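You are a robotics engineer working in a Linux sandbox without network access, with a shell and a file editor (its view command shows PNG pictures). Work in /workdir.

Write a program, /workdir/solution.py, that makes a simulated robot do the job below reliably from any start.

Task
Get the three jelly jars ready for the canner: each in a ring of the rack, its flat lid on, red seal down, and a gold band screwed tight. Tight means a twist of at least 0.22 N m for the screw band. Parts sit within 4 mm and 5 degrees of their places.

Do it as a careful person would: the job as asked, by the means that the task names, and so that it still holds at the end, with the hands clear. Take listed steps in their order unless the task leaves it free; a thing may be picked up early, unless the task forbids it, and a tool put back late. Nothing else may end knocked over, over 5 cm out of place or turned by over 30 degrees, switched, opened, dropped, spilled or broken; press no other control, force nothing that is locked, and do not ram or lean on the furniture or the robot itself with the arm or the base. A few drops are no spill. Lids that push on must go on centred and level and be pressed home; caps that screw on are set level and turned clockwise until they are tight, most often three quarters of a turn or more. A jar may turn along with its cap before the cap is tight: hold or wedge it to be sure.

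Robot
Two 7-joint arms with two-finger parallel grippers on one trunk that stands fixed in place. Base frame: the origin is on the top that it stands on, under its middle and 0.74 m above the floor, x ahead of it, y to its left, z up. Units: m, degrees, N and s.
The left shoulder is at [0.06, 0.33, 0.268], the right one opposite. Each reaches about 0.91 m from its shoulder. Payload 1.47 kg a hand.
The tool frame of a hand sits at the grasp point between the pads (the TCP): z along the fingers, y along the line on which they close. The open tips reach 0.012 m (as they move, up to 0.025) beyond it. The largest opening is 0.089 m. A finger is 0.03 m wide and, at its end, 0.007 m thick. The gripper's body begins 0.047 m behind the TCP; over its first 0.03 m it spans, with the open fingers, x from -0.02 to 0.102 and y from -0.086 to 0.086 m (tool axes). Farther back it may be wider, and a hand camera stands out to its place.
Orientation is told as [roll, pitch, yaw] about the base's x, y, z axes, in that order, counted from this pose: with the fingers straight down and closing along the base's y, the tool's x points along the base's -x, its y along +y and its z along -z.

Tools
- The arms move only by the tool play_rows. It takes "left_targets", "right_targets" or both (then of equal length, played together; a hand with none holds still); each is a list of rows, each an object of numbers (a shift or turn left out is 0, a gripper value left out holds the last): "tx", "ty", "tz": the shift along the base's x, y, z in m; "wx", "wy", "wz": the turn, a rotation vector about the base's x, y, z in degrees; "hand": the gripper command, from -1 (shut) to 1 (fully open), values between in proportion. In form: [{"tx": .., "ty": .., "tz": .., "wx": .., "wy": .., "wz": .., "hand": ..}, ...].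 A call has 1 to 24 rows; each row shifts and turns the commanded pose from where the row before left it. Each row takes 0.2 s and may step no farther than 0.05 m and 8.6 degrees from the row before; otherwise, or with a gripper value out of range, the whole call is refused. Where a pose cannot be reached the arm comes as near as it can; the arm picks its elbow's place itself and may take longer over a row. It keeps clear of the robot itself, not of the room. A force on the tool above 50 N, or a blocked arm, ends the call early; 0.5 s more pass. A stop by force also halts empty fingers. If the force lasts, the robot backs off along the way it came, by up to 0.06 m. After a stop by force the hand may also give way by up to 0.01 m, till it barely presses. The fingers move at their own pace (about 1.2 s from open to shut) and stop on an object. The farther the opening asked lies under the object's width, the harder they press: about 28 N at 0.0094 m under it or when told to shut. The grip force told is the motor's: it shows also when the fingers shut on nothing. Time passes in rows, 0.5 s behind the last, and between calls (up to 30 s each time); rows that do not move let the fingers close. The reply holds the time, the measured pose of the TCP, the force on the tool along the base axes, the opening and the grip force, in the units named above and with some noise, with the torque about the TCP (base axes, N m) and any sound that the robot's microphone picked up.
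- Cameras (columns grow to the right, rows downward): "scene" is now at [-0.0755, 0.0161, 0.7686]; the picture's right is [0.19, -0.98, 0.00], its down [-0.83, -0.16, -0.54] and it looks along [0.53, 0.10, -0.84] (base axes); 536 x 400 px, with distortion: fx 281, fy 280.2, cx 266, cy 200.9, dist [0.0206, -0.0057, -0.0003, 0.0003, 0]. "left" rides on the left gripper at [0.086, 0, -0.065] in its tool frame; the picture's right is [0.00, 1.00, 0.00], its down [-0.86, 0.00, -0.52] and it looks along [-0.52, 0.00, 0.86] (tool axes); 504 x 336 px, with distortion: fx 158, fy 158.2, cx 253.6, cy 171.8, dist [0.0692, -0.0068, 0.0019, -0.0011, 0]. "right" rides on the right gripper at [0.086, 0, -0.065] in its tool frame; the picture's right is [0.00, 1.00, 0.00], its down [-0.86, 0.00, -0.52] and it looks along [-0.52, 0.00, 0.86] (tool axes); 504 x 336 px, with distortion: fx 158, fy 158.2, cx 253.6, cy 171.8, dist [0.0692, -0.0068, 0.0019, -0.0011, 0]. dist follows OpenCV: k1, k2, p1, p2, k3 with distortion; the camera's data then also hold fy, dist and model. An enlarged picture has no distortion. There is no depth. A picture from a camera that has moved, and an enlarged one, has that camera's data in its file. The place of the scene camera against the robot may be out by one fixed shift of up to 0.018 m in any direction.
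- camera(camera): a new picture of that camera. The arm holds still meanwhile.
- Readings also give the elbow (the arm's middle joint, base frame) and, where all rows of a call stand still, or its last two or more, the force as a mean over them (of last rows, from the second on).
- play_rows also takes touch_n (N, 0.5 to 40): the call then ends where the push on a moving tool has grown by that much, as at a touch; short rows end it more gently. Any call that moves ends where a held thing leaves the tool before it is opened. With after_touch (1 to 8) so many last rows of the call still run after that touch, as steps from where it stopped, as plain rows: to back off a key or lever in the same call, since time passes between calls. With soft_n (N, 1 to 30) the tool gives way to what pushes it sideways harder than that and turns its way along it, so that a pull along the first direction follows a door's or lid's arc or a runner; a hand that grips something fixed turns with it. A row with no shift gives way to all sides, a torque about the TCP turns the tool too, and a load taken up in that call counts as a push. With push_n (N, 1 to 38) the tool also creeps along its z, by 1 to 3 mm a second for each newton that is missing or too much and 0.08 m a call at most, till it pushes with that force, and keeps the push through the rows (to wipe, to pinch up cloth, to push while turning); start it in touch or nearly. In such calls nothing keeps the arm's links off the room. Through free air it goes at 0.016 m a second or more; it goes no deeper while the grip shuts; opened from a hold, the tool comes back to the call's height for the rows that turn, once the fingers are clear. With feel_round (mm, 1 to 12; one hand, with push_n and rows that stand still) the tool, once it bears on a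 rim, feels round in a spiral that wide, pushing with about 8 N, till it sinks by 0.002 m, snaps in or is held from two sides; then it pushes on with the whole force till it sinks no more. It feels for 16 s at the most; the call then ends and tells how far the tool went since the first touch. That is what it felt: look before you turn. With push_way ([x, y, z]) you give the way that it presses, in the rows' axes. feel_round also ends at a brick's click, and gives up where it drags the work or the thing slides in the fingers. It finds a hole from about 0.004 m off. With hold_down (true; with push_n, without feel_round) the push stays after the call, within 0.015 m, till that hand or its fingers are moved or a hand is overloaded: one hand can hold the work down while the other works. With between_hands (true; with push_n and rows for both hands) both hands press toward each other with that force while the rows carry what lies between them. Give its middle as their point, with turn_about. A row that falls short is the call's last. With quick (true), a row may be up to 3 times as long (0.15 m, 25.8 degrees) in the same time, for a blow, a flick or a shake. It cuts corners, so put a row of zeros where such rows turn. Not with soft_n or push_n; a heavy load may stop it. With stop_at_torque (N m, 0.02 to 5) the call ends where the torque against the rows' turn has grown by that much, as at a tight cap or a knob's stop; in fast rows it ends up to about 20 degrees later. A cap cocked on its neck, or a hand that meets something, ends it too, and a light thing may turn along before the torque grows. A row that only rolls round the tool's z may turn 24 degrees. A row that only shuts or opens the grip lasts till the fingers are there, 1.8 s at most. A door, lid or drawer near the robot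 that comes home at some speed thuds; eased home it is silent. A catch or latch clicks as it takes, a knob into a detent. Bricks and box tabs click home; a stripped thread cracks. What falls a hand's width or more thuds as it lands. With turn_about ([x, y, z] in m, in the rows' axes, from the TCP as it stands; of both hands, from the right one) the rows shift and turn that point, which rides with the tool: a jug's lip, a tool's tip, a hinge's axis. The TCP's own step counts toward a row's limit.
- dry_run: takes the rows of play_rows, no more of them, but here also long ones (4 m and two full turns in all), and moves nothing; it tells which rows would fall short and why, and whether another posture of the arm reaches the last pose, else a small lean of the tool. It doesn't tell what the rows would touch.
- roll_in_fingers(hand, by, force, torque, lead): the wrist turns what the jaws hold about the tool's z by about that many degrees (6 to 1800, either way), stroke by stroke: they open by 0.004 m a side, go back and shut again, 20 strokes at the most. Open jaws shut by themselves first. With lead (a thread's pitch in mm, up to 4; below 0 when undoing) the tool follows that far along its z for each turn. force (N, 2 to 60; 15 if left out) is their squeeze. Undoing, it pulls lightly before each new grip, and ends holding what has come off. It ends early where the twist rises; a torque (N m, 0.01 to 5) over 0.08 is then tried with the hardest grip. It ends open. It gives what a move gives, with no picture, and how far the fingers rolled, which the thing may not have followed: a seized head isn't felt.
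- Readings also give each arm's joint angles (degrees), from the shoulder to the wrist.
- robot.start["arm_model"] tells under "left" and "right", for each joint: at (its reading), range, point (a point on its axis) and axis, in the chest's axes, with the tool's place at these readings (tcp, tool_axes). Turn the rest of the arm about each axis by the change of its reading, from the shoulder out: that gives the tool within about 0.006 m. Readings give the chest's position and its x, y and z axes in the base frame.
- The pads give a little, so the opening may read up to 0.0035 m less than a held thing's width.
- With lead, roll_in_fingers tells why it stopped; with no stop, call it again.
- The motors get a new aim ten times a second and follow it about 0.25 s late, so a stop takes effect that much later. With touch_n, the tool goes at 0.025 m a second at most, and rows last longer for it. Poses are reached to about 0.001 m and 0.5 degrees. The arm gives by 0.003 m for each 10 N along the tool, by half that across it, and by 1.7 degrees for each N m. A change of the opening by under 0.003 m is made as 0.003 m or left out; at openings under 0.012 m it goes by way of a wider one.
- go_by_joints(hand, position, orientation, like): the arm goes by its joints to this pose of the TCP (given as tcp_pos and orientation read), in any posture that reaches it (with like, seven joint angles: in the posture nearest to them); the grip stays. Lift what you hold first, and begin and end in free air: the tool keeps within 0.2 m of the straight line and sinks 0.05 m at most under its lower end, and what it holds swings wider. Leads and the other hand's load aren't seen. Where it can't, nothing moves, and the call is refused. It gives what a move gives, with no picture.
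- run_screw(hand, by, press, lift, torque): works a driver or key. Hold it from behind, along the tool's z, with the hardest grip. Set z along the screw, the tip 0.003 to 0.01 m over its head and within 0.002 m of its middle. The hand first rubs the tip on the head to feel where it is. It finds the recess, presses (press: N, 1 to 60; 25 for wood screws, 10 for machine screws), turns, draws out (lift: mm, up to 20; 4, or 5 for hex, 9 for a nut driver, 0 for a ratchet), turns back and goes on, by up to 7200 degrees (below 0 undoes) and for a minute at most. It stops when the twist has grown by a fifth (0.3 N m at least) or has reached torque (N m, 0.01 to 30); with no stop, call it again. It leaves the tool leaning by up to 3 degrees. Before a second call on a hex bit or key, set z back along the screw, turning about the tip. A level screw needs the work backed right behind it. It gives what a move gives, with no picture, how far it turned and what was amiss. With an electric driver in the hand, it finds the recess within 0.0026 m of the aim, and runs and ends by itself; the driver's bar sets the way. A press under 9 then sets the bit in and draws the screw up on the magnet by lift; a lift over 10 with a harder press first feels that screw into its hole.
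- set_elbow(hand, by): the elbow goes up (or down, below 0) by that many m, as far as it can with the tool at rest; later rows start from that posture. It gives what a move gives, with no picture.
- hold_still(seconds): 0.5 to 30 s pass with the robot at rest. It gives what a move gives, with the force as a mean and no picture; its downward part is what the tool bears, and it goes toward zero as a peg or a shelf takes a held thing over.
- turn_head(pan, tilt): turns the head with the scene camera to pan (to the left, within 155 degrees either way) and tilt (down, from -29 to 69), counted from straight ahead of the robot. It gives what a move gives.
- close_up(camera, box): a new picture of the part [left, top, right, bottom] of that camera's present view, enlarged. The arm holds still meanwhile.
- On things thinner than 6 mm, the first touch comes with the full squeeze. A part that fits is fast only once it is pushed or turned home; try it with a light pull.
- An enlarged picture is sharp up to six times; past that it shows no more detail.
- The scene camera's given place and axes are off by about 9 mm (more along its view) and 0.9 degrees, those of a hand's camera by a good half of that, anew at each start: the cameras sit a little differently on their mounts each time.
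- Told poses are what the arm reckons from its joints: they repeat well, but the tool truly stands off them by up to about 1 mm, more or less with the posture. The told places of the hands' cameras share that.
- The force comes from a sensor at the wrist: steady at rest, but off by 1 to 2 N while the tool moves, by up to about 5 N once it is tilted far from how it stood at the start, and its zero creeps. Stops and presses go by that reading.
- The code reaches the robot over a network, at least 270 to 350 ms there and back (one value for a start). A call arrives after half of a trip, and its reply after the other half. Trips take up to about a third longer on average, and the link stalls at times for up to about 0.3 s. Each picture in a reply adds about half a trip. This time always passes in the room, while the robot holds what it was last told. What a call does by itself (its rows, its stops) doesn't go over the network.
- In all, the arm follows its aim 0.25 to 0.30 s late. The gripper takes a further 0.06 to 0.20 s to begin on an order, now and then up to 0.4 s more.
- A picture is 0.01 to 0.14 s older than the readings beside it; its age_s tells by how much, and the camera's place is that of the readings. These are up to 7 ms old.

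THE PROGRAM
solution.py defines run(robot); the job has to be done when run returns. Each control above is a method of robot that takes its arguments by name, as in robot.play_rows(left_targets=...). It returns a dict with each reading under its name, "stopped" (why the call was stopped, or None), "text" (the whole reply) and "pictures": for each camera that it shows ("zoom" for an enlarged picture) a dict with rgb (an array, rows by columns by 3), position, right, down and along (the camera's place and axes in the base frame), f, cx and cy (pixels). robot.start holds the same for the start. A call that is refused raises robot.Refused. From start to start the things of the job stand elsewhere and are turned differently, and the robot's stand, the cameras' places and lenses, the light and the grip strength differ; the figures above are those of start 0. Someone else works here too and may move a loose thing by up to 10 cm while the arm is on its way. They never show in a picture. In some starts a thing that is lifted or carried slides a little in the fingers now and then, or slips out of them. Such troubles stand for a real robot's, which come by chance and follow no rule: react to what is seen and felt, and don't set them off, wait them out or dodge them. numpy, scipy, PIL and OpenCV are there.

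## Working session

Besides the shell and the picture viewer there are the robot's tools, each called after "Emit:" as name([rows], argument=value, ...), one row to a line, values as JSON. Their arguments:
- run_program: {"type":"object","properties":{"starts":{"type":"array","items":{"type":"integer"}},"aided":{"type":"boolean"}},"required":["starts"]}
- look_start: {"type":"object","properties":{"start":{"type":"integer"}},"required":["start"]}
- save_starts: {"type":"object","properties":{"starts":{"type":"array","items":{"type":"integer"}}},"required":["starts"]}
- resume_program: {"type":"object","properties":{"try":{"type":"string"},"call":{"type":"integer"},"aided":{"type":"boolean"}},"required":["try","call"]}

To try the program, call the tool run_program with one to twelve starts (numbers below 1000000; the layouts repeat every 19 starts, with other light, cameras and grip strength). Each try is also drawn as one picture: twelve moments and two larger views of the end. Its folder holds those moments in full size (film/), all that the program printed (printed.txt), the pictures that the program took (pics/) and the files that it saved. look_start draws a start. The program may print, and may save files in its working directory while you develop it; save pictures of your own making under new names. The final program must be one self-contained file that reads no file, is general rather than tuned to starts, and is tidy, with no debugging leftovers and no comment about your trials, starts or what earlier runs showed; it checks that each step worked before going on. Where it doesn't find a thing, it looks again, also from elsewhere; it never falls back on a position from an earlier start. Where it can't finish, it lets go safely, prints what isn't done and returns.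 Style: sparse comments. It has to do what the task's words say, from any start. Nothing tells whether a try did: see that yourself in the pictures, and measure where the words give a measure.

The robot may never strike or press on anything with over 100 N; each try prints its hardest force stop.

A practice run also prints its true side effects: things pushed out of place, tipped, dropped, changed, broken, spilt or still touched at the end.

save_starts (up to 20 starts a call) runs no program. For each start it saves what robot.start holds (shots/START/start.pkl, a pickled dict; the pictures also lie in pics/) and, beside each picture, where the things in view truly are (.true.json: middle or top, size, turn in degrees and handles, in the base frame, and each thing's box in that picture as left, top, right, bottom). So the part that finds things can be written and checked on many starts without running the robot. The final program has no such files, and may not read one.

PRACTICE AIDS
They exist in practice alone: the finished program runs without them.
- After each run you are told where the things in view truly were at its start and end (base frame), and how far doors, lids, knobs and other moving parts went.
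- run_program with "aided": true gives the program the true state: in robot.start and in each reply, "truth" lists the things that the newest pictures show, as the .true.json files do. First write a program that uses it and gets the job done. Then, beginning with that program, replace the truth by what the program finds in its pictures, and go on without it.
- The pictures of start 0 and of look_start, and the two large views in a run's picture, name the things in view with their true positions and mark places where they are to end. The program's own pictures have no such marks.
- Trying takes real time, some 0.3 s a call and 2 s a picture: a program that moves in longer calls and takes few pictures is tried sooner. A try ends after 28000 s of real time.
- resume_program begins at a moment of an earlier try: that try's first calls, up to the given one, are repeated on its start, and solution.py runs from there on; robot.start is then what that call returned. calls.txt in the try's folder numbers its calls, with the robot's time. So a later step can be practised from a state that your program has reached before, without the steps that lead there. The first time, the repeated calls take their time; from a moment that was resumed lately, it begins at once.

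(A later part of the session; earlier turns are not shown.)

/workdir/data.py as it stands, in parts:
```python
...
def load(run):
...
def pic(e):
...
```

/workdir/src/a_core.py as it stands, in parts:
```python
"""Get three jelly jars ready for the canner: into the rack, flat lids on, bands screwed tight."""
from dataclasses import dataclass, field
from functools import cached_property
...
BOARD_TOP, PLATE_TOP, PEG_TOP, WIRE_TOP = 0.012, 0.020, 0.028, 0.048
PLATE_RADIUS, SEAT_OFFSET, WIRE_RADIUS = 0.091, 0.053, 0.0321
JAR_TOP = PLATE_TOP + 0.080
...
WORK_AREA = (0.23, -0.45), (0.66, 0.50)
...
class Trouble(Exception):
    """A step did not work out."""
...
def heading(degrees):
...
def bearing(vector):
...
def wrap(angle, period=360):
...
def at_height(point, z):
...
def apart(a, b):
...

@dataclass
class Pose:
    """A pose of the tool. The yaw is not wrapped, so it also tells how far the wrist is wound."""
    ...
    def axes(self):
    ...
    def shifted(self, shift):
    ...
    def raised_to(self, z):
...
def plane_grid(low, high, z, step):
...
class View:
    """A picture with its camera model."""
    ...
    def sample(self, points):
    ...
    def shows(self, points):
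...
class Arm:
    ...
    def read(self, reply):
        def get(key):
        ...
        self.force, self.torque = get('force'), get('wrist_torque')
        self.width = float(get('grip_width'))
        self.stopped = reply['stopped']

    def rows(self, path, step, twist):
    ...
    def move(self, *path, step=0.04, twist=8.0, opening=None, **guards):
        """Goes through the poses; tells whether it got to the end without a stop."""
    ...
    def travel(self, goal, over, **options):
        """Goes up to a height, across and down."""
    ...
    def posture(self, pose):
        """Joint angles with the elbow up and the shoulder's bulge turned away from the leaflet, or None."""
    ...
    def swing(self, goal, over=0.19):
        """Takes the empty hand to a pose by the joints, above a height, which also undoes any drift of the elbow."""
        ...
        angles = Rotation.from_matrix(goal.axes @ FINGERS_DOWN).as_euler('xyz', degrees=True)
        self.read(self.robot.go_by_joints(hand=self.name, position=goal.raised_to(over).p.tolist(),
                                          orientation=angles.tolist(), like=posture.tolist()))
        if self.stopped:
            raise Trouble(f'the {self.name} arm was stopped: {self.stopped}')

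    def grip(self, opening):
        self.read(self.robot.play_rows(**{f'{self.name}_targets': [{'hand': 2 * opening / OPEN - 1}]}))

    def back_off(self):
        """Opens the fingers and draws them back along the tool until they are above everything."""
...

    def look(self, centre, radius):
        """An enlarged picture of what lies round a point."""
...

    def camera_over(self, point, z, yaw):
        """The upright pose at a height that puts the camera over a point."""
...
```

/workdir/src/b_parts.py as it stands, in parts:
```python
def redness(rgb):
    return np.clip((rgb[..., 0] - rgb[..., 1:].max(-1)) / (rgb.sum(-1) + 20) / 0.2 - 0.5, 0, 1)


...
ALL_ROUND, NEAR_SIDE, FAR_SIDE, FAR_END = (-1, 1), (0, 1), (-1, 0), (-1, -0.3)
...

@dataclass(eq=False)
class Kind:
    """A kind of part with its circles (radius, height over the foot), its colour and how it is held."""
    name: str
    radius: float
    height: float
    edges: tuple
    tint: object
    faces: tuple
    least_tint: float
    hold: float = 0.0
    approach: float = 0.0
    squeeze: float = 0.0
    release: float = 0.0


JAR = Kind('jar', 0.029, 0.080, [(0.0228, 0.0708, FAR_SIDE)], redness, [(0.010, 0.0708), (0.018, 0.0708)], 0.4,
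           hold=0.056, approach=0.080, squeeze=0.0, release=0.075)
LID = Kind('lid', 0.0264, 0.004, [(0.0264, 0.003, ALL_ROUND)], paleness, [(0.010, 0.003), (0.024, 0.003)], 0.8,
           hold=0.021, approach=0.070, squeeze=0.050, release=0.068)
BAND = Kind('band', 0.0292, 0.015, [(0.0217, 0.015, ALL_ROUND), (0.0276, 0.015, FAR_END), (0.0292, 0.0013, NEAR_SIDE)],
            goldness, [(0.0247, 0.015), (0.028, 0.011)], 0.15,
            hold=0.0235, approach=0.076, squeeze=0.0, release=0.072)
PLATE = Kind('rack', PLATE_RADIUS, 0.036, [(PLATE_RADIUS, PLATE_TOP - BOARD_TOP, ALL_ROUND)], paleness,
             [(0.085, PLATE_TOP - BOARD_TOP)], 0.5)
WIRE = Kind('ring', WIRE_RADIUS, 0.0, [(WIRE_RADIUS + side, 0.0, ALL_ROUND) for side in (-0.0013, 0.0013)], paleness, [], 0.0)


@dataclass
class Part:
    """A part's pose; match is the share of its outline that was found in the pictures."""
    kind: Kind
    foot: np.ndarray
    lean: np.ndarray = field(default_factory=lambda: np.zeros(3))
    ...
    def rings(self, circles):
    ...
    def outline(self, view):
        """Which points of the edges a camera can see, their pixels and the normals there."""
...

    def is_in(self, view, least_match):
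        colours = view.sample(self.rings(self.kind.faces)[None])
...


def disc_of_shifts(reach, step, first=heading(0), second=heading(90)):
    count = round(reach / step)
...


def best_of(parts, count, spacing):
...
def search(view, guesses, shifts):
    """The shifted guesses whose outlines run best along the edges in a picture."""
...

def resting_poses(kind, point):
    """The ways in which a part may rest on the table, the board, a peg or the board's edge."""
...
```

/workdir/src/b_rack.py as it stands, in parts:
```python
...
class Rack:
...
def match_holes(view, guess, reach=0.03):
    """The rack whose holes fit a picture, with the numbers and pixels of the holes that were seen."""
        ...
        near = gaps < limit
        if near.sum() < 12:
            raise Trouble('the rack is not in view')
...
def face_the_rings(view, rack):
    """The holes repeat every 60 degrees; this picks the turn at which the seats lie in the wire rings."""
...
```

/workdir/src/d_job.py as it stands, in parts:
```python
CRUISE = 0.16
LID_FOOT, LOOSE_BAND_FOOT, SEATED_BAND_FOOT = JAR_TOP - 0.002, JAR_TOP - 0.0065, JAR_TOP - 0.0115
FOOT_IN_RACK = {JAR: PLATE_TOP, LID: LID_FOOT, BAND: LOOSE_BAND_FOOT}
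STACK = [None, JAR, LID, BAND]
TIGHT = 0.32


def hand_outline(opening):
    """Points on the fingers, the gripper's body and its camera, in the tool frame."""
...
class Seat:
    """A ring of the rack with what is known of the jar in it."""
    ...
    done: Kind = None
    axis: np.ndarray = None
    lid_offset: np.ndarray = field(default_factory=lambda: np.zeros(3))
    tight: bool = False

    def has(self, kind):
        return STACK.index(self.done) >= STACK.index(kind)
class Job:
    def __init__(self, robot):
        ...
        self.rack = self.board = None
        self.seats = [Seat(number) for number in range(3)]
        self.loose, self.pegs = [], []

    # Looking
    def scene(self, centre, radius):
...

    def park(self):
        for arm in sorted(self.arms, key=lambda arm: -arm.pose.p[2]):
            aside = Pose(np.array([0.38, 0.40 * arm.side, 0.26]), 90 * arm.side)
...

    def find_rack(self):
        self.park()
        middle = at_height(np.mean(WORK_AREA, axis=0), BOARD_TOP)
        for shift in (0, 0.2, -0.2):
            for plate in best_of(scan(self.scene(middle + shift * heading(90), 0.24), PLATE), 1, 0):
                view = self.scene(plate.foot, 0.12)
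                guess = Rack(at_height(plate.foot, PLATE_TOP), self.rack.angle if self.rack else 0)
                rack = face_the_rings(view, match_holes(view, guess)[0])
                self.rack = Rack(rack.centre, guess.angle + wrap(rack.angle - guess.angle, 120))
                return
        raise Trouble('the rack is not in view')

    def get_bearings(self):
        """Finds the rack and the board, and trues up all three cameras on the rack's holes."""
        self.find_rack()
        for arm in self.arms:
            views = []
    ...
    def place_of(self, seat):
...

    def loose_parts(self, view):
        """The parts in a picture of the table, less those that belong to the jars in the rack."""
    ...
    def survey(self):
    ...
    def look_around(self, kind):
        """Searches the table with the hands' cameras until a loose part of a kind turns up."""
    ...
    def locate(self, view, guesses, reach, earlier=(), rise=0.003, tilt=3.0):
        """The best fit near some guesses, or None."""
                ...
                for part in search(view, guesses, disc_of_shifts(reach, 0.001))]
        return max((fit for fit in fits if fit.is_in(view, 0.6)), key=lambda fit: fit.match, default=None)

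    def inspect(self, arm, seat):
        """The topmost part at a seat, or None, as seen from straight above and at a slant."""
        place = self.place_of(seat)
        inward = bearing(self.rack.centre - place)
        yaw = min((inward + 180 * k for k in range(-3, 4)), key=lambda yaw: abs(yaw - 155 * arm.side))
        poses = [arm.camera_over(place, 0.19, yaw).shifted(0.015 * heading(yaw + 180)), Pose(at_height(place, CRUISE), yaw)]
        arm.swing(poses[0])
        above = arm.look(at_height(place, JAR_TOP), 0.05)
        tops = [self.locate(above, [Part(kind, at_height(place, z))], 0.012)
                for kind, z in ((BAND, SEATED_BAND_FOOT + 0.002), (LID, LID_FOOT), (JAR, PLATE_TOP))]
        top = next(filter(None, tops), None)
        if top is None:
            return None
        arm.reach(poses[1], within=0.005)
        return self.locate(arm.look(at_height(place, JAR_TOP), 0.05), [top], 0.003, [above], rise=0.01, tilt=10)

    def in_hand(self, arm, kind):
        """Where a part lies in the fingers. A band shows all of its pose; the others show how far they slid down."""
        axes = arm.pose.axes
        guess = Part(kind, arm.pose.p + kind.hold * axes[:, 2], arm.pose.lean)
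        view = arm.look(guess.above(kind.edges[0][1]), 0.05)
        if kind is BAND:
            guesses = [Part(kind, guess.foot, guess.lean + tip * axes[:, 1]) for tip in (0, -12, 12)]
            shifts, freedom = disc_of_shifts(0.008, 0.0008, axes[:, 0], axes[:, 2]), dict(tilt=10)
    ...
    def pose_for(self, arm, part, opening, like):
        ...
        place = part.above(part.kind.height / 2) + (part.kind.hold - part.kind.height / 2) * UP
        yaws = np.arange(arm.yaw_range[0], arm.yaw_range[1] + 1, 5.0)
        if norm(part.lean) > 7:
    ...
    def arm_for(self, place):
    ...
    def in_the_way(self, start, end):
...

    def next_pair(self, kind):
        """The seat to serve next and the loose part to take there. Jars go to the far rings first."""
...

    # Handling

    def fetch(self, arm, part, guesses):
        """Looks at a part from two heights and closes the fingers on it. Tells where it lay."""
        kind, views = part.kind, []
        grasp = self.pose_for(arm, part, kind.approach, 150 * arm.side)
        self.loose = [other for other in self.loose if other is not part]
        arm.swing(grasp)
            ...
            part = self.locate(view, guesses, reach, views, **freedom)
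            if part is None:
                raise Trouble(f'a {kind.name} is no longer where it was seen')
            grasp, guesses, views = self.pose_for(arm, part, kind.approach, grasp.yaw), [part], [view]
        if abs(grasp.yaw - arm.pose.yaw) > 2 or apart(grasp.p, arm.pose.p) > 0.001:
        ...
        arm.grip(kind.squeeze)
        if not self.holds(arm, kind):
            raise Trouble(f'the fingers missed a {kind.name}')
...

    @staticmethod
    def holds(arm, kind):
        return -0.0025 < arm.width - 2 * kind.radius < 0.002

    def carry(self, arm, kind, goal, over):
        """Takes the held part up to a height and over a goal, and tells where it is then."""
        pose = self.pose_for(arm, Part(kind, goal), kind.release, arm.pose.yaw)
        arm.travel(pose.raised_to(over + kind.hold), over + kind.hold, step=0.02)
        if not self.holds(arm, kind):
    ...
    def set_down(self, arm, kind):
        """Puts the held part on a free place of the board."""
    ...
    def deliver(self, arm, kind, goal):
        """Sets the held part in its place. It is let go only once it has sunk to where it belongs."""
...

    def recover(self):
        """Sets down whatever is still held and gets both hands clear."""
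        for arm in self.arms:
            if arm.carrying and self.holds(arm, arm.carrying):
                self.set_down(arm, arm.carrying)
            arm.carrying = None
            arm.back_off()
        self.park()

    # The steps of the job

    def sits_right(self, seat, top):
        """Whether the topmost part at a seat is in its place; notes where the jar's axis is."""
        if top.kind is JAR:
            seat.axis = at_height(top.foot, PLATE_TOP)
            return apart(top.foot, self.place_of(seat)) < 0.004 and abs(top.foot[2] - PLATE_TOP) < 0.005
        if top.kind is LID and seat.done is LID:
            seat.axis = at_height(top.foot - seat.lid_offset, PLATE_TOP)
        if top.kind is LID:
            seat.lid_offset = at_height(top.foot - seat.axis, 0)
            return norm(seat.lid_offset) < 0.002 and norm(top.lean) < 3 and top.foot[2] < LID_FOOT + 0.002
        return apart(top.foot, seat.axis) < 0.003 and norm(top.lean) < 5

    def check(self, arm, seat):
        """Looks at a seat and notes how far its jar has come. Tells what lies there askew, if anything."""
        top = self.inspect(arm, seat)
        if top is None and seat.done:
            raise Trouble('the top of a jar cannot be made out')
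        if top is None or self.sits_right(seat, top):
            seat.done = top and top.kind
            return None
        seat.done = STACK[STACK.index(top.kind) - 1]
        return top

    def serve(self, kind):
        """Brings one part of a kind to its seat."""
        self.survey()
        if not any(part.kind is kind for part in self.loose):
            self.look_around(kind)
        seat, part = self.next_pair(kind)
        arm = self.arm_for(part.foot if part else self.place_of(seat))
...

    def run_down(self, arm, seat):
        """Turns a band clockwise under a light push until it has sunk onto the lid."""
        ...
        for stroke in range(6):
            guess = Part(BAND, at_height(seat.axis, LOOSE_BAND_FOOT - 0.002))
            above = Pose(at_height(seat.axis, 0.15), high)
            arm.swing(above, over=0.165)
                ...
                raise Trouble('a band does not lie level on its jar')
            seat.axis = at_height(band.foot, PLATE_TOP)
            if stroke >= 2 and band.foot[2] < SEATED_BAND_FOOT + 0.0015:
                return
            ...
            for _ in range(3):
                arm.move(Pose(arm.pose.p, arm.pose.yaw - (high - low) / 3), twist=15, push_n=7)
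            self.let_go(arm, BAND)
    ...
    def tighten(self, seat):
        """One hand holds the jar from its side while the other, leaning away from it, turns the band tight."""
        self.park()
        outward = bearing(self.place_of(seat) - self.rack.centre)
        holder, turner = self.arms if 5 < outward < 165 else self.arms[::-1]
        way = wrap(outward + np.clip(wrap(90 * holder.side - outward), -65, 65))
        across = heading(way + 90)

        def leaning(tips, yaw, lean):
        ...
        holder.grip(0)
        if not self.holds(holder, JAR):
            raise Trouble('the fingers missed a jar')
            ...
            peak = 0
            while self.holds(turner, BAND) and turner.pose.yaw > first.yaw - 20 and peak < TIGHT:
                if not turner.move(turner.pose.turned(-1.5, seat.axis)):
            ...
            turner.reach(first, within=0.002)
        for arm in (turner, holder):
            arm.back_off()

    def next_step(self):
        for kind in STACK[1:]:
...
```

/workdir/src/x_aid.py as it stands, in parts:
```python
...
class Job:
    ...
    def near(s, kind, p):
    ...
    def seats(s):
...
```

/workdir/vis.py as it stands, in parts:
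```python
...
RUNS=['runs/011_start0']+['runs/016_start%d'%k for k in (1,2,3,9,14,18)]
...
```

```bash
cd /workdir && python3 - <<'E'
def edit(path, pairs):
    s=open(path).read()
    for a,b in pairs:
        assert s.count(a)==1,(path,a,s.count(a))
        s=s.replace(a,b)
    open(path,'w').write(s)
def between(path,a,b,new):
    s=open(path).read(); i=s.index(a); j=s.index(b,i) if b else len(s); open(path,'w').write(s[:i]+new+s[j:])
P='/workdir/src/b_parts.py'
edit(P,[("/ (rgb.sum(-1) + 20) / 0.2 - 0.5, 0, 1)","/ (rgb.sum(-1) + 20) / 0.5, 0, 1)")])
between(P,'@dataclass(eq=False)','@dataclass\nclass Part','''@dataclass(eq=False)
class Kind:
    """A kind of part. Edges and faces are circles (radius, height over the foot); the faces show its tint."""
    name: str
    radius: float
    height: float
    edges: list
    faces: list = None
    tint: object = None
    least_match: float = 0.0
    least_tint: float = 0.0
    hold: float = 0.0
    approach: float = 0.0
    squeeze: float = 0.0
    release: float = 0.0


JAR = Kind('jar', 0.029, 0.080, edges=[(0.0228, 0.0708, FAR_SIDE)],
           faces=[(0.010, 0.0708), (0.018, 0.0708)], tint=redness, least_match=0.73, least_tint=0.1,
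           hold=0.056, approach=0.080, squeeze=0.0, release=0.075)
LID = Kind('lid', 0.0264, 0.004, edges=[(0.0264, 0.003, ALL_ROUND)],
           faces=[(0.010, 0.003), (0.024, 0.003)], tint=paleness, least_match=0.65, least_tint=0.8,
           hold=0.021, approach=0.070, squeeze=0.050, release=0.068)
BAND = Kind('band', 0.0292, 0.015,
            edges=[(0.0217, 0.015, ALL_ROUND), (0.0276, 0.015, FAR_END), (0.0292, 0.0013, NEAR_SIDE)],
            faces=[(0.0247, 0.015), (0.028, 0.011)], tint=goldness, least_match=0.6, least_tint=0.12,
            hold=0.0235, approach=0.076, squeeze=0.0, release=0.072)
PLATE = Kind('rack', PLATE_RADIUS, 0.036, edges=[(PLATE_RADIUS, 0.008, ALL_ROUND)],
             faces=[(0.085, 0.008)], tint=paleness, least_match=0.35, least_tint=0.4)
WIRE = Kind('ring', WIRE_RADIUS, 0.0, edges=[(WIRE_RADIUS + side, 0.0, ALL_ROUND) for side in (-0.0013, 0.0013)])


''')
between(P,'    def is_in(','def disc_of_shifts','''    def is_in(self, *views):
        """Whether the outline fits well and some picture shows the right colour; glare may spoil the others."""
        tint = max(self.kind.tint(view.sample(self.rings(self.kind.faces)[None])).mean() for view in views)
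        return self.match > self.kind.least_match and tint > self.kind.least_tint


''')
between(P,'def resting_poses',None,'''def resting_poses(kind, point, levels):
    """A part lying flat at each level; a band may also lean on the board's edge."""
    poses = [Part(kind, at_height(point, z)) for z in levels]
    if kind is BAND:
        poses += [Part(kind, at_height(point, 0.008), 17 * heading(way)) for way in range(0, 360, 90)]
    return poses


def scan(view, kind):
    """The parts of a kind in a picture of the table: blobs of their colour that also have their outline."""
    step, level = 0.002, PEG_TOP if kind is LID else BOARD_TOP
    grid = plane_grid(*WORK_AREA, level + kind.edges[0][1], step)
    colours = view.sample(grid)
    weight = kind.tint(colours) ** 2 * view.shows(grid) * (1 if kind is BAND else colours.max(-1))
    reach = round(1.4 * kind.radius / step)
    distance = step * np.hypot(*np.mgrid[-reach:reach + 1, -reach:reach + 1])
    inside, around = distance < kind.radius, (distance >= kind.radius) & (distance < 1.4 * kind.radius)
    blobs = cv2.filter2D(weight, -1, inside / inside.sum() - around / around.sum())
    peaks = (blobs == cv2.dilate(blobs, np.ones((15, 15)))) & (blobs > 0.03 * weight.max())
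    found = []
    for peak in grid[peaks][np.argsort(-blobs[peaks])[:12]]:
        found += search(view, resting_poses(kind, peak, [level]), disc_of_shifts(0.02, 0.0015))
    return [part for part in found if view.shows(part.rings(kind.edges)).all() and part.is_in(view)]
''')
edit('/workdir/src/b_rack.py',[("if near.sum() < 12:","if near.sum() < max(12, 0.5 * len(spots)):")])
P='/workdir/src/a_core.py'
edit(P,[("        self.width = float(get('grip_width'))\n","        self.width = float(get('grip_width'))\n        self.pinching = get('gripper_force') > 8 and self.width > 0.03\n"),
("""        self.read(self.robot.go_by_joints(hand=self.name, position=goal.raised_to(over).p.tolist(),
                                          orientation=angles.tolist(), like=posture.tolist()))
""","""        try:
            self.read(self.robot.go_by_joints(hand=self.name, position=goal.raised_to(over).p.tolist(),
                                              orientation=angles.tolist(), like=posture.tolist()))
        except self.robot.Refused:
            self.travel(goal.raised_to(over), over, within=0.005)
""")])
between(P,'    def back_off','    def look(self','''    def holds(self, kind):
        return self.pinching and -0.003 < self.width - 2 * kind.radius < 0.002

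    def back_off(self):
        """Lets go and draws back along the tool. Fingers that shut on nothing may be inside a jar: they stay shut."""
        if self.width > 0.03 and (self.pinching or self.width < 0.066):
            self.grip(0.074)
        self.carrying = None
        way = -self.pose.axes[:, 2]
        if self.pose.p[2] < 0.15:
            self.move(self.pose.shifted(way * (0.06 if way[2] < 0.9 else 0.16 - self.pose.p[2])), step=0.02)
        if self.width <= 0.03:
            self.grip(0.074)

''')
P='/workdir/src/d_job.py'
edit(P,[("    tight: bool = False\n","    tight: bool = False\n    failures: int = 0\n"),
("TIGHT = 0.32\n","TIGHT = 0.32\nMOST_FAILURES = 6\n"),
("        self.loose, self.pegs = [], []\n","        self.loose, self.pegs, self.missed = [], [], []\n        self.retries = 0\n"),
("if fit.is_in(view, 0.6))","if fit.is_in(view, *earlier))"),
("""    @staticmethod
    def holds(arm, kind):
        return -0.0025 < arm.width - 2 * kind.radius < 0.002

""",""),
("150 * arm.side)\n        self.loose","(150, 230, 70)[self.retries % 3] * arm.side)\n        self.loose"),
("""            if part is None:
                raise Trouble(f'a {kind.name} is no longer""","""            if part is None:
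                self.missed.append(guesses[0].foot)
                raise Trouble(f'a {kind.name} is no longer"""),
("""        yaws = np.arange(""","""        if part.kind is LID and abs(part.foot[2] - PEG_TOP) > 0.004:
            place[2] += 0.002
        yaws = np.arange("""),
("pose.raised_to(over + kind.hold), over","Pose(at_height(pose.p, over + kind.hold), pose.yaw), over"),
])
s=open(P).read().replace("self.holds(arm, ","arm.holds(").replace("self.holds(holder, ","holder.holds(").replace("self.holds(turner, ","turner.holds("); open(P,'w').write(s)
between(P,'    def find_rack','    def get_bearings','''    def find_rack(self):
        self.park()
        middle = at_height(np.mean(WORK_AREA, axis=0), BOARD_TOP)
        for shift in (0, 0.2, -0.2):
            for plate in best_of(scan(self.scene(middle + shift * heading(90), 0.24), PLATE), 3, 0.02):
                view = self.scene(plate.foot, 0.12)
                guess = Rack(at_height(plate.foot, PLATE_TOP), self.rack.angle if self.rack else 0)
                with suppress(Trouble):
                    rack = match_holes(view, guess)[0]
                    if not any(seat.done for seat in self.seats):
                        rack = face_the_rings(view, rack)
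                    self.rack = Rack(rack.centre, guess.angle + wrap(rack.angle - guess.angle, 120))
                    return
        raise Trouble('the rack is not in view')

''')
between(P,'    def inspect','    def in_hand','''    def inspect(self, arm, seat):
        """The topmost part at a seat, or None, as seen from straight above and at a slant."""
        for attempt in range(2):
            place = self.place_of(seat)
            way = bearing(self.rack.centre - place) + 60 * self.retries
            yaw = 155 * arm.side + wrap(way - 155 * arm.side, 180)
            arm.swing(arm.camera_over(place, 0.19, yaw).shifted(-0.015 * heading(yaw)))
            above = arm.look(at_height((3 * place + self.rack.centre) / 4, JAR_TOP), 0.065)
            with suppress(Trouble):
                self.rack = match_holes(above, self.rack, reach=0.012)[0]
                break
            if attempt == 0:
                self.find_rack()
        place = self.place_of(seat)
        tops = [self.locate(above, [Part(kind, at_height(place, z))], 0.012)
                for kind, z in ((BAND, SEATED_BAND_FOOT + 0.002), (LID, LID_FOOT), (JAR, PLATE_TOP))]
        top = next(filter(None, tops), None)
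        if top is None:
            return None
        arm.reach(Pose(at_height(place, CRUISE), yaw), within=0.005)
        return self.locate(arm.look(at_height(place, JAR_TOP), 0.05), [top], 0.003, [above], rise=0.01, tilt=10)

''')
between(P,'    def next_pair','    # Handling','''    def next_pair(self, kind, seats):
        """The seat to serve next and the loose part to take there. Jars go to the far rings first."""
        parts = [part for part in self.loose if part.kind is kind]
        if not parts:
            return seats[self.retries % len(seats)], None
        middle = np.mean([part.foot for part in parts], axis=0)
        seat = max(seats, key=lambda seat: apart(self.place_of(seat), middle)
                   + any(apart(self.place_of(seat), part.foot) < 0.03 for part in parts))
        place = self.place_of(seat)

        def cost(part):
            misses = sum(apart(part.foot, spot) < 0.02 for spot in self.missed)
            return apart(part.foot, place) + (kind is JAR and self.in_the_way(part.foot, place)) + 2 * misses

        return seat, min(parts, key=cost)

''')
between(P,'    def recover','    def run_down','''    def recover(self):
        """Sets down whatever is still held and gets both hands clear."""
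        for arm in self.arms:
            if arm.carrying and arm.holds(arm.carrying):
                with suppress(Trouble):
                    self.set_down(arm, arm.carrying)
            if arm.carrying and arm.pinching:
                lowest = Pose(at_height(arm.pose.p, BOARD_TOP + 0.012), arm.pose.yaw, arm.pose.lean)
                arm.move(lowest, step=0.01, touch_n=3)
        for arm in sorted(self.arms, key=lambda arm: norm(arm.pose.lean)):
            arm.back_off()

    # The steps of the job

    def sits_right(self, seat, top):
        """Whether the topmost part at a seat is in its place; notes where the jar's axis is."""
        if top.kind is LID and seat.done is JAR:
            seat.lid_offset = at_height(top.foot - self.place_of(seat) - seat.jar_offset, 0)
        elif top.kind is not BAND or norm(top.lean) < 5:
            seat.jar_offset = at_height(top.foot - self.place_of(seat) - seat.lid_offset * (top.kind is LID), 0)
        if top.kind is JAR:
            return norm(seat.jar_offset) < 0.004 and abs(top.foot[2] - PLATE_TOP) < 0.005
        if top.kind is LID:
            return norm(seat.lid_offset) < 0.002 and norm(top.lean) < 3 and top.foot[2] < LID_FOOT + 0.002
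        return norm(seat.jar_offset) < 0.005 and norm(top.lean) < 5 and top.foot[2] < LOOSE_BAND_FOOT + 0.003

    def check(self, arm, seat):
        """Looks at a seat, notes how far its jar has come and tells what is on top, in its place or not."""
        top = self.inspect(arm, seat)
        if top is None and seat.done:
            raise Trouble('the top of a jar cannot be made out')
        if top:
            seat.done = top.kind if self.sits_right(seat, top) else below(top.kind)
        return top

    def serve(self, kind, seat, part):
        """Brings a loose part to a seat; one that lies askew there is taken up and set anew."""
        arm = self.arm_for(part.foot if part else self.place_of(seat))
        top = self.check(arm, seat)
        for _ in range(3):
            if seat.done is not below(kind):
                break
            if top and top.kind is kind:
                part = self.fetch(arm, top, [top])
            elif part is None:
                raise Trouble(f'no loose {kind.name} can be found')
            else:
                levels = [BOARD_TOP, 0] + [PEG_TOP] * (kind is LID)
                part = self.fetch(arm, part, resting_poses(kind, part.foot, levels))
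            if kind is BAND and norm(part.lean) > 4:
                part = self.set_down(arm, kind)
                self.fetch(arm, part, [part])
            self.deliver(arm, kind, at_height(self.place_of(seat) if kind is JAR else self.axis_of(seat), FOOT_IN_RACK[kind]))
            top, part = self.check(arm, seat), None
        if not seat.has(kind):
            raise Trouble(f'a {kind.name} is not in its place')
        if kind is BAND:
            self.run_down(arm, seat)

''')
between(P,'    def next_step',None,'''    def step(self, seats):
        """Does the next thing: all jars first, then all lids, then all bands, then the tightening."""
        self.seat = seats[0]
        for kind in STACK[1:]:
            lacking = [seat for seat in seats if not seat.has(kind)]
            if lacking:
                self.survey()
                if not any(part.kind is kind for part in self.loose):
                    self.look_around(kind)
                self.seat, part = self.next_pair(kind, lacking)
                return self.serve(kind, self.seat, part)
        self.tighten(self.seat)

    def work(self):
        self.get_bearings()
        while seats := [seat for seat in self.seats if not seat.tight and seat.failures < MOST_FAILURES]:
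            try:
                self.step(seats)
                self.retries = 0
            except Trouble as trouble:
                print(f'Setback: {trouble}.')
                self.retries += 1
                self.seat.failures += 1
                self.recover()
        self.park()


def run(robot):
    job = Job(robot)
    try:
        job.work()
    except Trouble as trouble:
        print('TROUBLE', trouble)
    print([(seat.done and seat.done.name, bool(seat.tight)) for seat in job.seats])
''')
edit(P,[("    axis: np.ndarray = None\n","    jar_offset: np.ndarray = field(default_factory=lambda: np.zeros(3))\n"),
("    def loose_parts(","    def axis_of(self, seat):\n        return self.place_of(seat) + seat.jar_offset\n\n    def loose_parts("),
("def hand_outline","def below(kind):\n    return STACK[STACK.index(kind) - 1]\n\n\ndef hand_outline"),
("            seat.axis = at_height(band.foot, PLATE_TOP)\n","            seat.jar_offset = at_height(band.foot - self.place_of(seat), 0)\n"),
("            guess = Part(BAND, at_height(seat.axis, LOOSE_BAND_FOOT - 0.002))\n            above = Pose(at_height(seat.axis, 0.15), high)","            guess = Part(BAND, at_height(self.axis_of(seat), LOOSE_BAND_FOOT - 0.002))\n            above = Pose(at_height(guess.foot, 0.15), high)"),
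("Pose(arm.pose.p, arm.pose.yaw - (high - low) / 3)","Pose(at_height(grasp.p, arm.pose.p[2]), arm.pose.yaw - (high - low) / 3)"),
("        self.park()\n        outward = ","        outward = "),
("        across = heading(way + 90)\n","""        self.park(turner)
        band = self.check(holder, seat)
        if seat.done is not BAND:
            raise Trouble('a band is not in its place')
        if band.foot[2] > SEATED_BAND_FOOT + 0.0015 or self.retries:
            self.run_down(holder, seat)
        axis, across = self.axis_of(seat), heading(way + 90)
"""),
("    def park(self):\n        for arm in sorted(self.arms, key","    def park(self, *arms):\n        for arm in sorted(arms or self.arms, key"),
("""        for arm in (turner, holder):
            arm.back_off()
""","""        turner.back_off()
        holder.back_off()
        self.park()
        if not seat.tight:
            raise Trouble('a band does not get tight')
"""),
("        self.seats = [Seat(number) for number in range(3)]\n","        self.seats = [Seat(number) for number in range(3)]\n        self.seat = self.seats[0]\n"),
])
s=open(P).read().replace("seat.axis","axis"); open(P,'w').write(s)
edit('/workdir/src/a_core.py',[("from dataclasses","from contextlib import suppress\nfrom dataclasses")])
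E
./build.sh a_core.py b_parts.py b_rack.py d_job.py z_dbg.py; python3 -m pyflakes solution.py 2>&1 | head; cat > t.py <<'E'
from vis import *
TN['canning rack']='rack'
for r in RUNS+['runs/017_start0','runs/017_start9']:
    D=load(r); S=[e for e in D if 'survey' in e['tag']]
    n=3 if '017' in r else 2
    lo={};hi={}
    for i in range(0,min(len(S),24),n*2):
      V=[View(pic(e),e.get('error',np.zeros(6))) for e in S[i:i+n]]
      T={tuple(t['centre']):t for e in S[i:i+n] for t in e['truth']}.values()
      for K in (JAR,LID,BAND):
        F=best_of([p for v in V for p in scan(v,K)],6,0.04)
        TT=[t for t in T if TN.get(t['name'])==K.name and apart(t['centre'],(.4,.025))>0.08]
        for t in TT:
            m=[p.match for p in F if apart(p.foot,t['centre'])<0.04]
            lo[K.name]=min(lo.get(K.name,1),max(m,default=0))
        for p in F:
            if all(apart(p.foot,t['centre'])>0.04 for t in TT) and apart(p.foot,(.44,.025))>0.13: hi.setdefault(K.name,[]).append(round(p.match,2))
    print(r,{k:round(v,2) for k,v in lo.items()},hi)
E
python3 t.py
```

```text
python3.13: No module named pyflakes
runs/011_start0 {'jar': np.float64(0.85), 'lid': np.float64(0.99), 'band': np.float64(0.81)} {}
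runs/016_start1 {'jar': np.float64(0.96), 'lid': np.float64(0.98), 'band': np.float64(0.81)} {}
runs/016_start2 {'jar': np.float64(0.95), 'lid': np.float64(0.98), 'band': np.float64(0.84)} {}
runs/016_start3 {'jar': np.float64(0.95), 'lid': np.float64(0.97), 'band': np.float64(0.71)} {}
runs/016_start9 {'jar': np.float64(0.95), 'lid': 0, 'band': np.float64(0.75)} {}
runs/016_start14 {'jar': np.float64(0.91), 'lid': np.float64(0.99), 'band': np.float64(0.86)} {}
runs/016_start18 {'jar': np.float64(0.94), 'lid': np.float64(0.98), 'band': np.float64(0.84)} {}
runs/017_start0 {'jar': np.float64(0.83), 'lid': np.float64(0.98), 'band': np.float64(0.84)} {}
runs/017_start9 {'jar': np.float64(0.95), 'lid': np.float64(0.98), 'band': np.float64(0.74)} {}
```

```bash
cd /workdir && cat build.sh && wc -l src/*.py && cat src/a_core.py
```

```text
#!/bin/bash
cd /workdir/src; out=/workdir/solution.py; : > $out
for f in "$@"; do cat $f >> $out; printf '\n\n' >> $out; done
python3 - <<'P'
s=open('/workdir/solution.py').read().rstrip()+'\n'; open('/workdir/solution.py','w').write(s); compile(s,'s','exec')
P
  295 src/a_core.py
  174 src/b_parts.py
  107 src/b_rack.py
  484 src/d_job.py
   24 src/t_cap.py
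   11 src/t_trem.py
  217 src/x_aid.py
   68 src/z_dbg.py
 1380 total
"""Get three jelly jars ready for the canner: into the rack, flat lids on, bands screwed tight."""
from contextlib import suppress
from dataclasses import dataclass, field
from functools import cached_property

import cv2
import numpy as np
from numpy.linalg import norm
from scipy.optimize import least_squares
from scipy.spatial import cKDTree
from scipy.spatial.transform import Rotation

# Dimensions in m. Heights count from the top that the robot stands on.
BOARD_TOP, PLATE_TOP, PEG_TOP, WIRE_TOP = 0.012, 0.020, 0.028, 0.048
PLATE_RADIUS, SEAT_OFFSET, WIRE_RADIUS = 0.091, 0.053, 0.0321
JAR_TOP = PLATE_TOP + 0.080
OPEN = 0.0888
WORK_AREA = (0.23, -0.45), (0.66, 0.50)

UP = np.array([0.0, 0.0, 1.0])
FINGERS_DOWN = np.diag([-1.0, 1.0, -1.0])


class Trouble(Exception):
    """A step did not work out."""


def turn(vector):
    return Rotation.from_rotvec(vector, degrees=True).as_matrix()


def heading(degrees):
    return np.array([np.cos(np.radians(degrees)), np.sin(np.radians(degrees)), 0.0])


def bearing(vector):
    return np.degrees(np.arctan2(vector[1], vector[0]))


def wrap(angle, period=360):
    return (angle + period / 2) % period - period / 2


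def at_height(point, z):
    return np.array([point[0], point[1], z])


def apart(a, b):
    return norm(np.subtract(a[:2], b[:2]))


def lean_to(axis):
    """The rotation vector that tips the vertical onto an axis."""
    normal = np.cross(UP, axis)
    return normal * np.degrees(np.arctan2(norm(normal), axis[2])) / max(norm(normal), 1e-12)


def tip_reach(opening):
    return np.interp(opening, [0.045, 0.058, 0.070, OPEN], [0.0233, 0.0212, 0.0184, 0.012])


@dataclass
class Pose:
    """A pose of the tool. The yaw is not wrapped, so it also tells how far the wrist is wound."""
    p: np.ndarray
    yaw: float
    lean: np.ndarray = field(default_factory=lambda: np.zeros(3))

    @property
    def axes(self):
        return turn(self.lean) @ turn(self.yaw * UP) @ FINGERS_DOWN

    def shifted(self, shift):
        return Pose(self.p + shift, self.yaw, self.lean)

    def raised_to(self, z):
        return Pose(at_height(self.p, max(z, self.p[2])), self.yaw, self.lean)

    def turned(self, angle, about):
        spin = turn(angle * UP)
        return Pose(about + spin @ (self.p - about), self.yaw + angle, spin @ self.lean)

    def towards(self, other, share):
        return Pose(*(a + (b - a) * share for a, b in
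                      ((self.p, other.p), (self.yaw, other.yaw), (self.lean, other.lean))))


def pick(image, pixels):
    pixels = pixels.astype(np.float32)
    return cv2.remap(image, pixels[..., 0], pixels[..., 1], cv2.INTER_LINEAR, borderMode=cv2.BORDER_REPLICATE)


def plane_grid(low, high, z, step):
    x, y = np.meshgrid(np.arange(low[0], high[0], step), np.arange(low[1], high[1], step), indexing='ij')
    return np.stack([x, y, np.full_like(x, z)], axis=-1)


class View:
    """A picture with its camera model."""

    def __init__(self, picture, error=np.zeros(6)):
        self.picture = picture
        self.rgb = picture['rgb']
        axes = np.array([picture['right'], picture['down'], picture['along']])
        self.position = picture['position'] + axes.T @ error[:3]
        self.axes = Rotation.from_rotvec(error[3:]).as_matrix() @ axes
        self.focal = np.array([picture['f'], picture.get('fy', picture['f'])])
        self.middle = np.array([picture['cx'], picture['cy']])

    def project(self, points):
        local = (points - self.position) @ self.axes.T
        flat = local[..., :2] / np.maximum(local[..., 2:], 1e-3)
        if 'dist' in self.picture:
            k1, k2 = self.picture['dist'][:2]
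            square = np.minimum((flat ** 2).sum(-1, keepdims=True), 4)
            flat = flat * (1 + k1 * square + k2 * square ** 2)
        return flat * self.focal + self.middle

    def on_plane(self, pixels, z):
        rays = np.c_[(pixels - self.middle) / self.focal, np.ones(len(pixels))] @ self.axes
        return self.position + rays * (z - self.position[2]) / rays[:, 2:]

    def sample(self, points):
        return pick(self.rgb, self.project(points)).astype(np.float32)

    @cached_property
    def logarithm(self):
        return cv2.GaussianBlur(np.log(self.rgb + np.float32(30)), (0, 0), 0.6)

    @cached_property
    def edge_directions(self):
        """Vectors at twice the angle of the local slope, of length 1 on clear edges."""
        image = cv2.GaussianBlur(self.logarithm, (0, 0), 1.2)
        slope = (cv2.Sobel(image, -1, 1, 0) + 1j * cv2.Sobel(image, -1, 0, 1)) / 8
        doubled = (slope ** 2).sum(-1) / ((abs(slope) ** 2).sum(-1) + 0.025 ** 2)
        doubled[[0, -1]], doubled[:, [0, -1]] = 0, 0
        return np.dstack([doubled.real, doubled.imag]).astype(np.float32)

    def shows(self, points):
        pixels = self.project(points)
        return np.all((pixels > 1) & (pixels < np.array(self.rgb.shape[1::-1]) - 2), axis=-1)

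    def box_round(self, centre, radius):
        cone = np.array([np.cos(t) * self.axes[0] + np.sin(t) * self.axes[1] for t in np.arange(0, 6.3, 0.4)])
        sight = (centre - self.position) / norm(centre - self.position)
        cone -= np.outer(cone @ sight, sight)
        pixels = self.project(centre + radius * cone / norm(cone, axis=1, keepdims=True))
        size = np.array(self.rgb.shape[1::-1])
        low = np.clip(pixels.min(0), 0, size - 20)
        return [int(v) for v in (*low, *np.clip(pixels.max(0), low + 20, size))]


class Arm:
    """One arm with its gripper and its camera."""

    def __init__(self, robot, name):
        self.robot, self.name = robot, name
        self.side = 1 if name == 'left' else -1
        self.yaw_range = sorted((25 * self.side, 285 * self.side))
        self.model = {key: np.array(value) for key, value in robot.start['arm_model'][name].items()}
        self.chest = np.array(robot.start['chest position'])
        self.read(robot.start)
        self.wide = robot.start['pictures'][name]
        view, axes = View(self.wide), self.pose.axes
        self.camera_place = axes.T @ (view.position - self.pose.p)
        self.camera_axes = view.axes @ axes
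        self.camera_error = np.zeros(6)
        self.carrying = None

    def read(self, reply):
        def get(key):
            return np.array(reply[f'{self.name}_{key}'])
        axes = Rotation.from_euler('xyz', get('orientation'), degrees=True).as_matrix()
        lean = lean_to(axes[:, 2])
        yaw = bearing((turn(-lean) @ axes)[:, 0])
        wound = self.side * (get('joint angles')[[4, 6]].sum() + 155)
        self.pose = Pose(get('tcp_pos'), wound + wrap(yaw - wound), lean)
        self.force, self.torque = get('force'), get('wrist_torque')
        self.width = float(get('grip_width'))
        self.pinching = get('gripper_force') > 8 and self.width > 0.03
        self.stopped = reply['stopped']

    def rows(self, path, step, twist):
        rows, last = [], self.pose
        for goal in path:
            first = last
            angle = abs(goal.yaw - first.yaw) + norm(goal.lean - first.lean)
            count = max(1, int(np.ceil(max(norm(goal.p - first.p) / step, angle / twist))))
            for k in range(1, count + 1):
                pose = first.towards(goal, k / count)
                spin = Rotation.from_matrix(pose.axes @ last.axes.T).as_rotvec(degrees=True)
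                rows.append(dict(zip(('tx', 'ty', 'tz', 'wx', 'wy', 'wz'), map(float, np.r_[pose.p - last.p, spin]))))
                last = pose
            rows.append({'tx': 0.0})
        return rows + [{'tx': 0.0}]

    def move(self, *path, step=0.04, twist=8.0, opening=None, **guards):
        """Goes through the poses; tells whether it got to the end without a stop."""
        rows = self.rows(path, step, twist)
        if opening is not None:
            rows[0]['hand'] = 2 * opening / OPEN - 1
        for k in range(0, len(rows), 24):
            self.read(self.robot.play_rows(**{f'{self.name}_targets': rows[k:k + 24]}, **guards))
            if self.stopped:
                return False
        return True

    def reach(self, *path, within=0.001, **options):
        """Goes through free air and settles at the last pose."""
        goal = path[-1]
        for _ in range(3):
            if not self.move(*path, **options):
                raise Trouble(f'the {self.name} arm was stopped: {self.stopped}')
            miss = norm(goal.p - self.pose.p)
            skew = abs(goal.yaw - self.pose.yaw) / 3 + norm(goal.lean - self.pose.lean)
            if miss < within and skew < 600 * within:
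                return
            path = [goal]
        if miss > max(within, 0.003) or skew > 3:
            raise Trouble(f'the {self.name} arm cannot reach {goal.p.round(3)}')

    def travel(self, goal, over, **options):
        """Goes up to a height, across and down."""
        path = [self.pose.raised_to(over), goal.raised_to(over), goal]
        self.reach(*path[int(self.pose.p[2] >= over):2 + int(goal.p[2] < over)], **options)

    def tool_at(self, angles):
        place, axes = np.zeros(3), np.eye(3)
        spins = turn(self.model['axis'] * (angles - self.model['at'])[:, None])
        for point, spin in zip(self.model['point'], spins):
            place, axes = place + axes @ (point - spin @ point), axes @ spin
        return self.chest + place + axes @ self.model['tcp'], axes @ self.model['tool_axes'].T

    def posture(self, pose):
        """Joint angles with the elbow up and the shoulder's bulge turned away from the leaflet, or None."""
        wrist = pose.p - 0.25 * pose.axes[:, 2] - self.chest - self.model['point'][0]
        shoulder = max(45, 12 - self.side * bearing(wrist))

        def miss(angles):
            place, axes = self.tool_at(angles)
            skew = Rotation.from_matrix(axes @ pose.axes.T).as_rotvec()
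            return np.r_[100 * (place - pose.p), 20 * skew, 0.01 * (angles[0] - shoulder)]

        low, high = self.model['range'].T + [[3], [-3]]
        low[5] = 5
        roll = 1.5 * norm(pose.lean) * (abs(pose.yaw) > 180)
        first = [shoulder, 0, -10, 130, roll, 55, self.side * pose.yaw - 145 - roll]
        fit = least_squares(miss, np.clip(first, low + 1, high - 1), bounds=(low, high), x_scale=30, max_nfev=60)
        return fit.x if norm(fit.fun[:6]) < 0.05 else None

    def swing(self, goal, over=0.19):
        """Takes the empty hand to a pose by the joints, above a height, which also undoes any drift of the elbow."""
        posture = self.posture(goal.raised_to(over))
        if posture is None:
            raise Trouble(f'the {self.name} arm cannot reach {goal.p.round(3)}')
        if self.pose.p[2] < over - 0.005:
            self.reach(self.pose.raised_to(over), within=0.005)
        angles = Rotation.from_matrix(goal.axes @ FINGERS_DOWN).as_euler('xyz', degrees=True)
        try:
            self.read(self.robot.go_by_joints(hand=self.name, position=goal.raised_to(over).p.tolist(),
                                              orientation=angles.tolist(), like=posture.tolist()))
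        except self.robot.Refused:
            self.travel(goal.raised_to(over), over, within=0.005)
        if self.stopped:
            raise Trouble(f'the {self.name} arm was stopped: {self.stopped}')

    def grip(self, opening):
        self.read(self.robot.play_rows(**{f'{self.name}_targets': [{'hand': 2 * opening / OPEN - 1}]}))

    def holds(self, kind):
        return self.pinching and -0.003 < self.width - 2 * kind.radius < 0.002

    def back_off(self):
        """Lets go and draws back along the tool. Fingers that shut on nothing may be inside a jar: they stay shut."""
        if self.width > 0.03 and (self.pinching or self.width < 0.066):
            self.grip(0.074)
        self.carrying = None
        way = -self.pose.axes[:, 2]
        if self.pose.p[2] < 0.15:
            self.move(self.pose.shifted(way * (0.06 if way[2] < 0.9 else 0.16 - self.pose.p[2])), step=0.02)
        if self.width <= 0.03:
            self.grip(0.074)

    def look(self, centre, radius):
        """An enlarged picture of what lies round a point."""
        axes = self.pose.axes
        right, down, along = self.camera_axes @ axes.T
        now = dict(self.wide, position=self.pose.p + axes @ self.camera_place, right=right, down=down, along=along)
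        box = View(now, self.camera_error).box_round(centre, radius)
        return View(self.robot.close_up(camera=self.name, box=box)['pictures']['zoom'], self.camera_error)

    def camera_over(self, point, z, yaw):
        """The upright pose at a height that puts the camera over a point."""
        offset = Pose(np.zeros(3), yaw).axes @ self.camera_place
        return Pose(at_height(point - offset, z), yaw)
```

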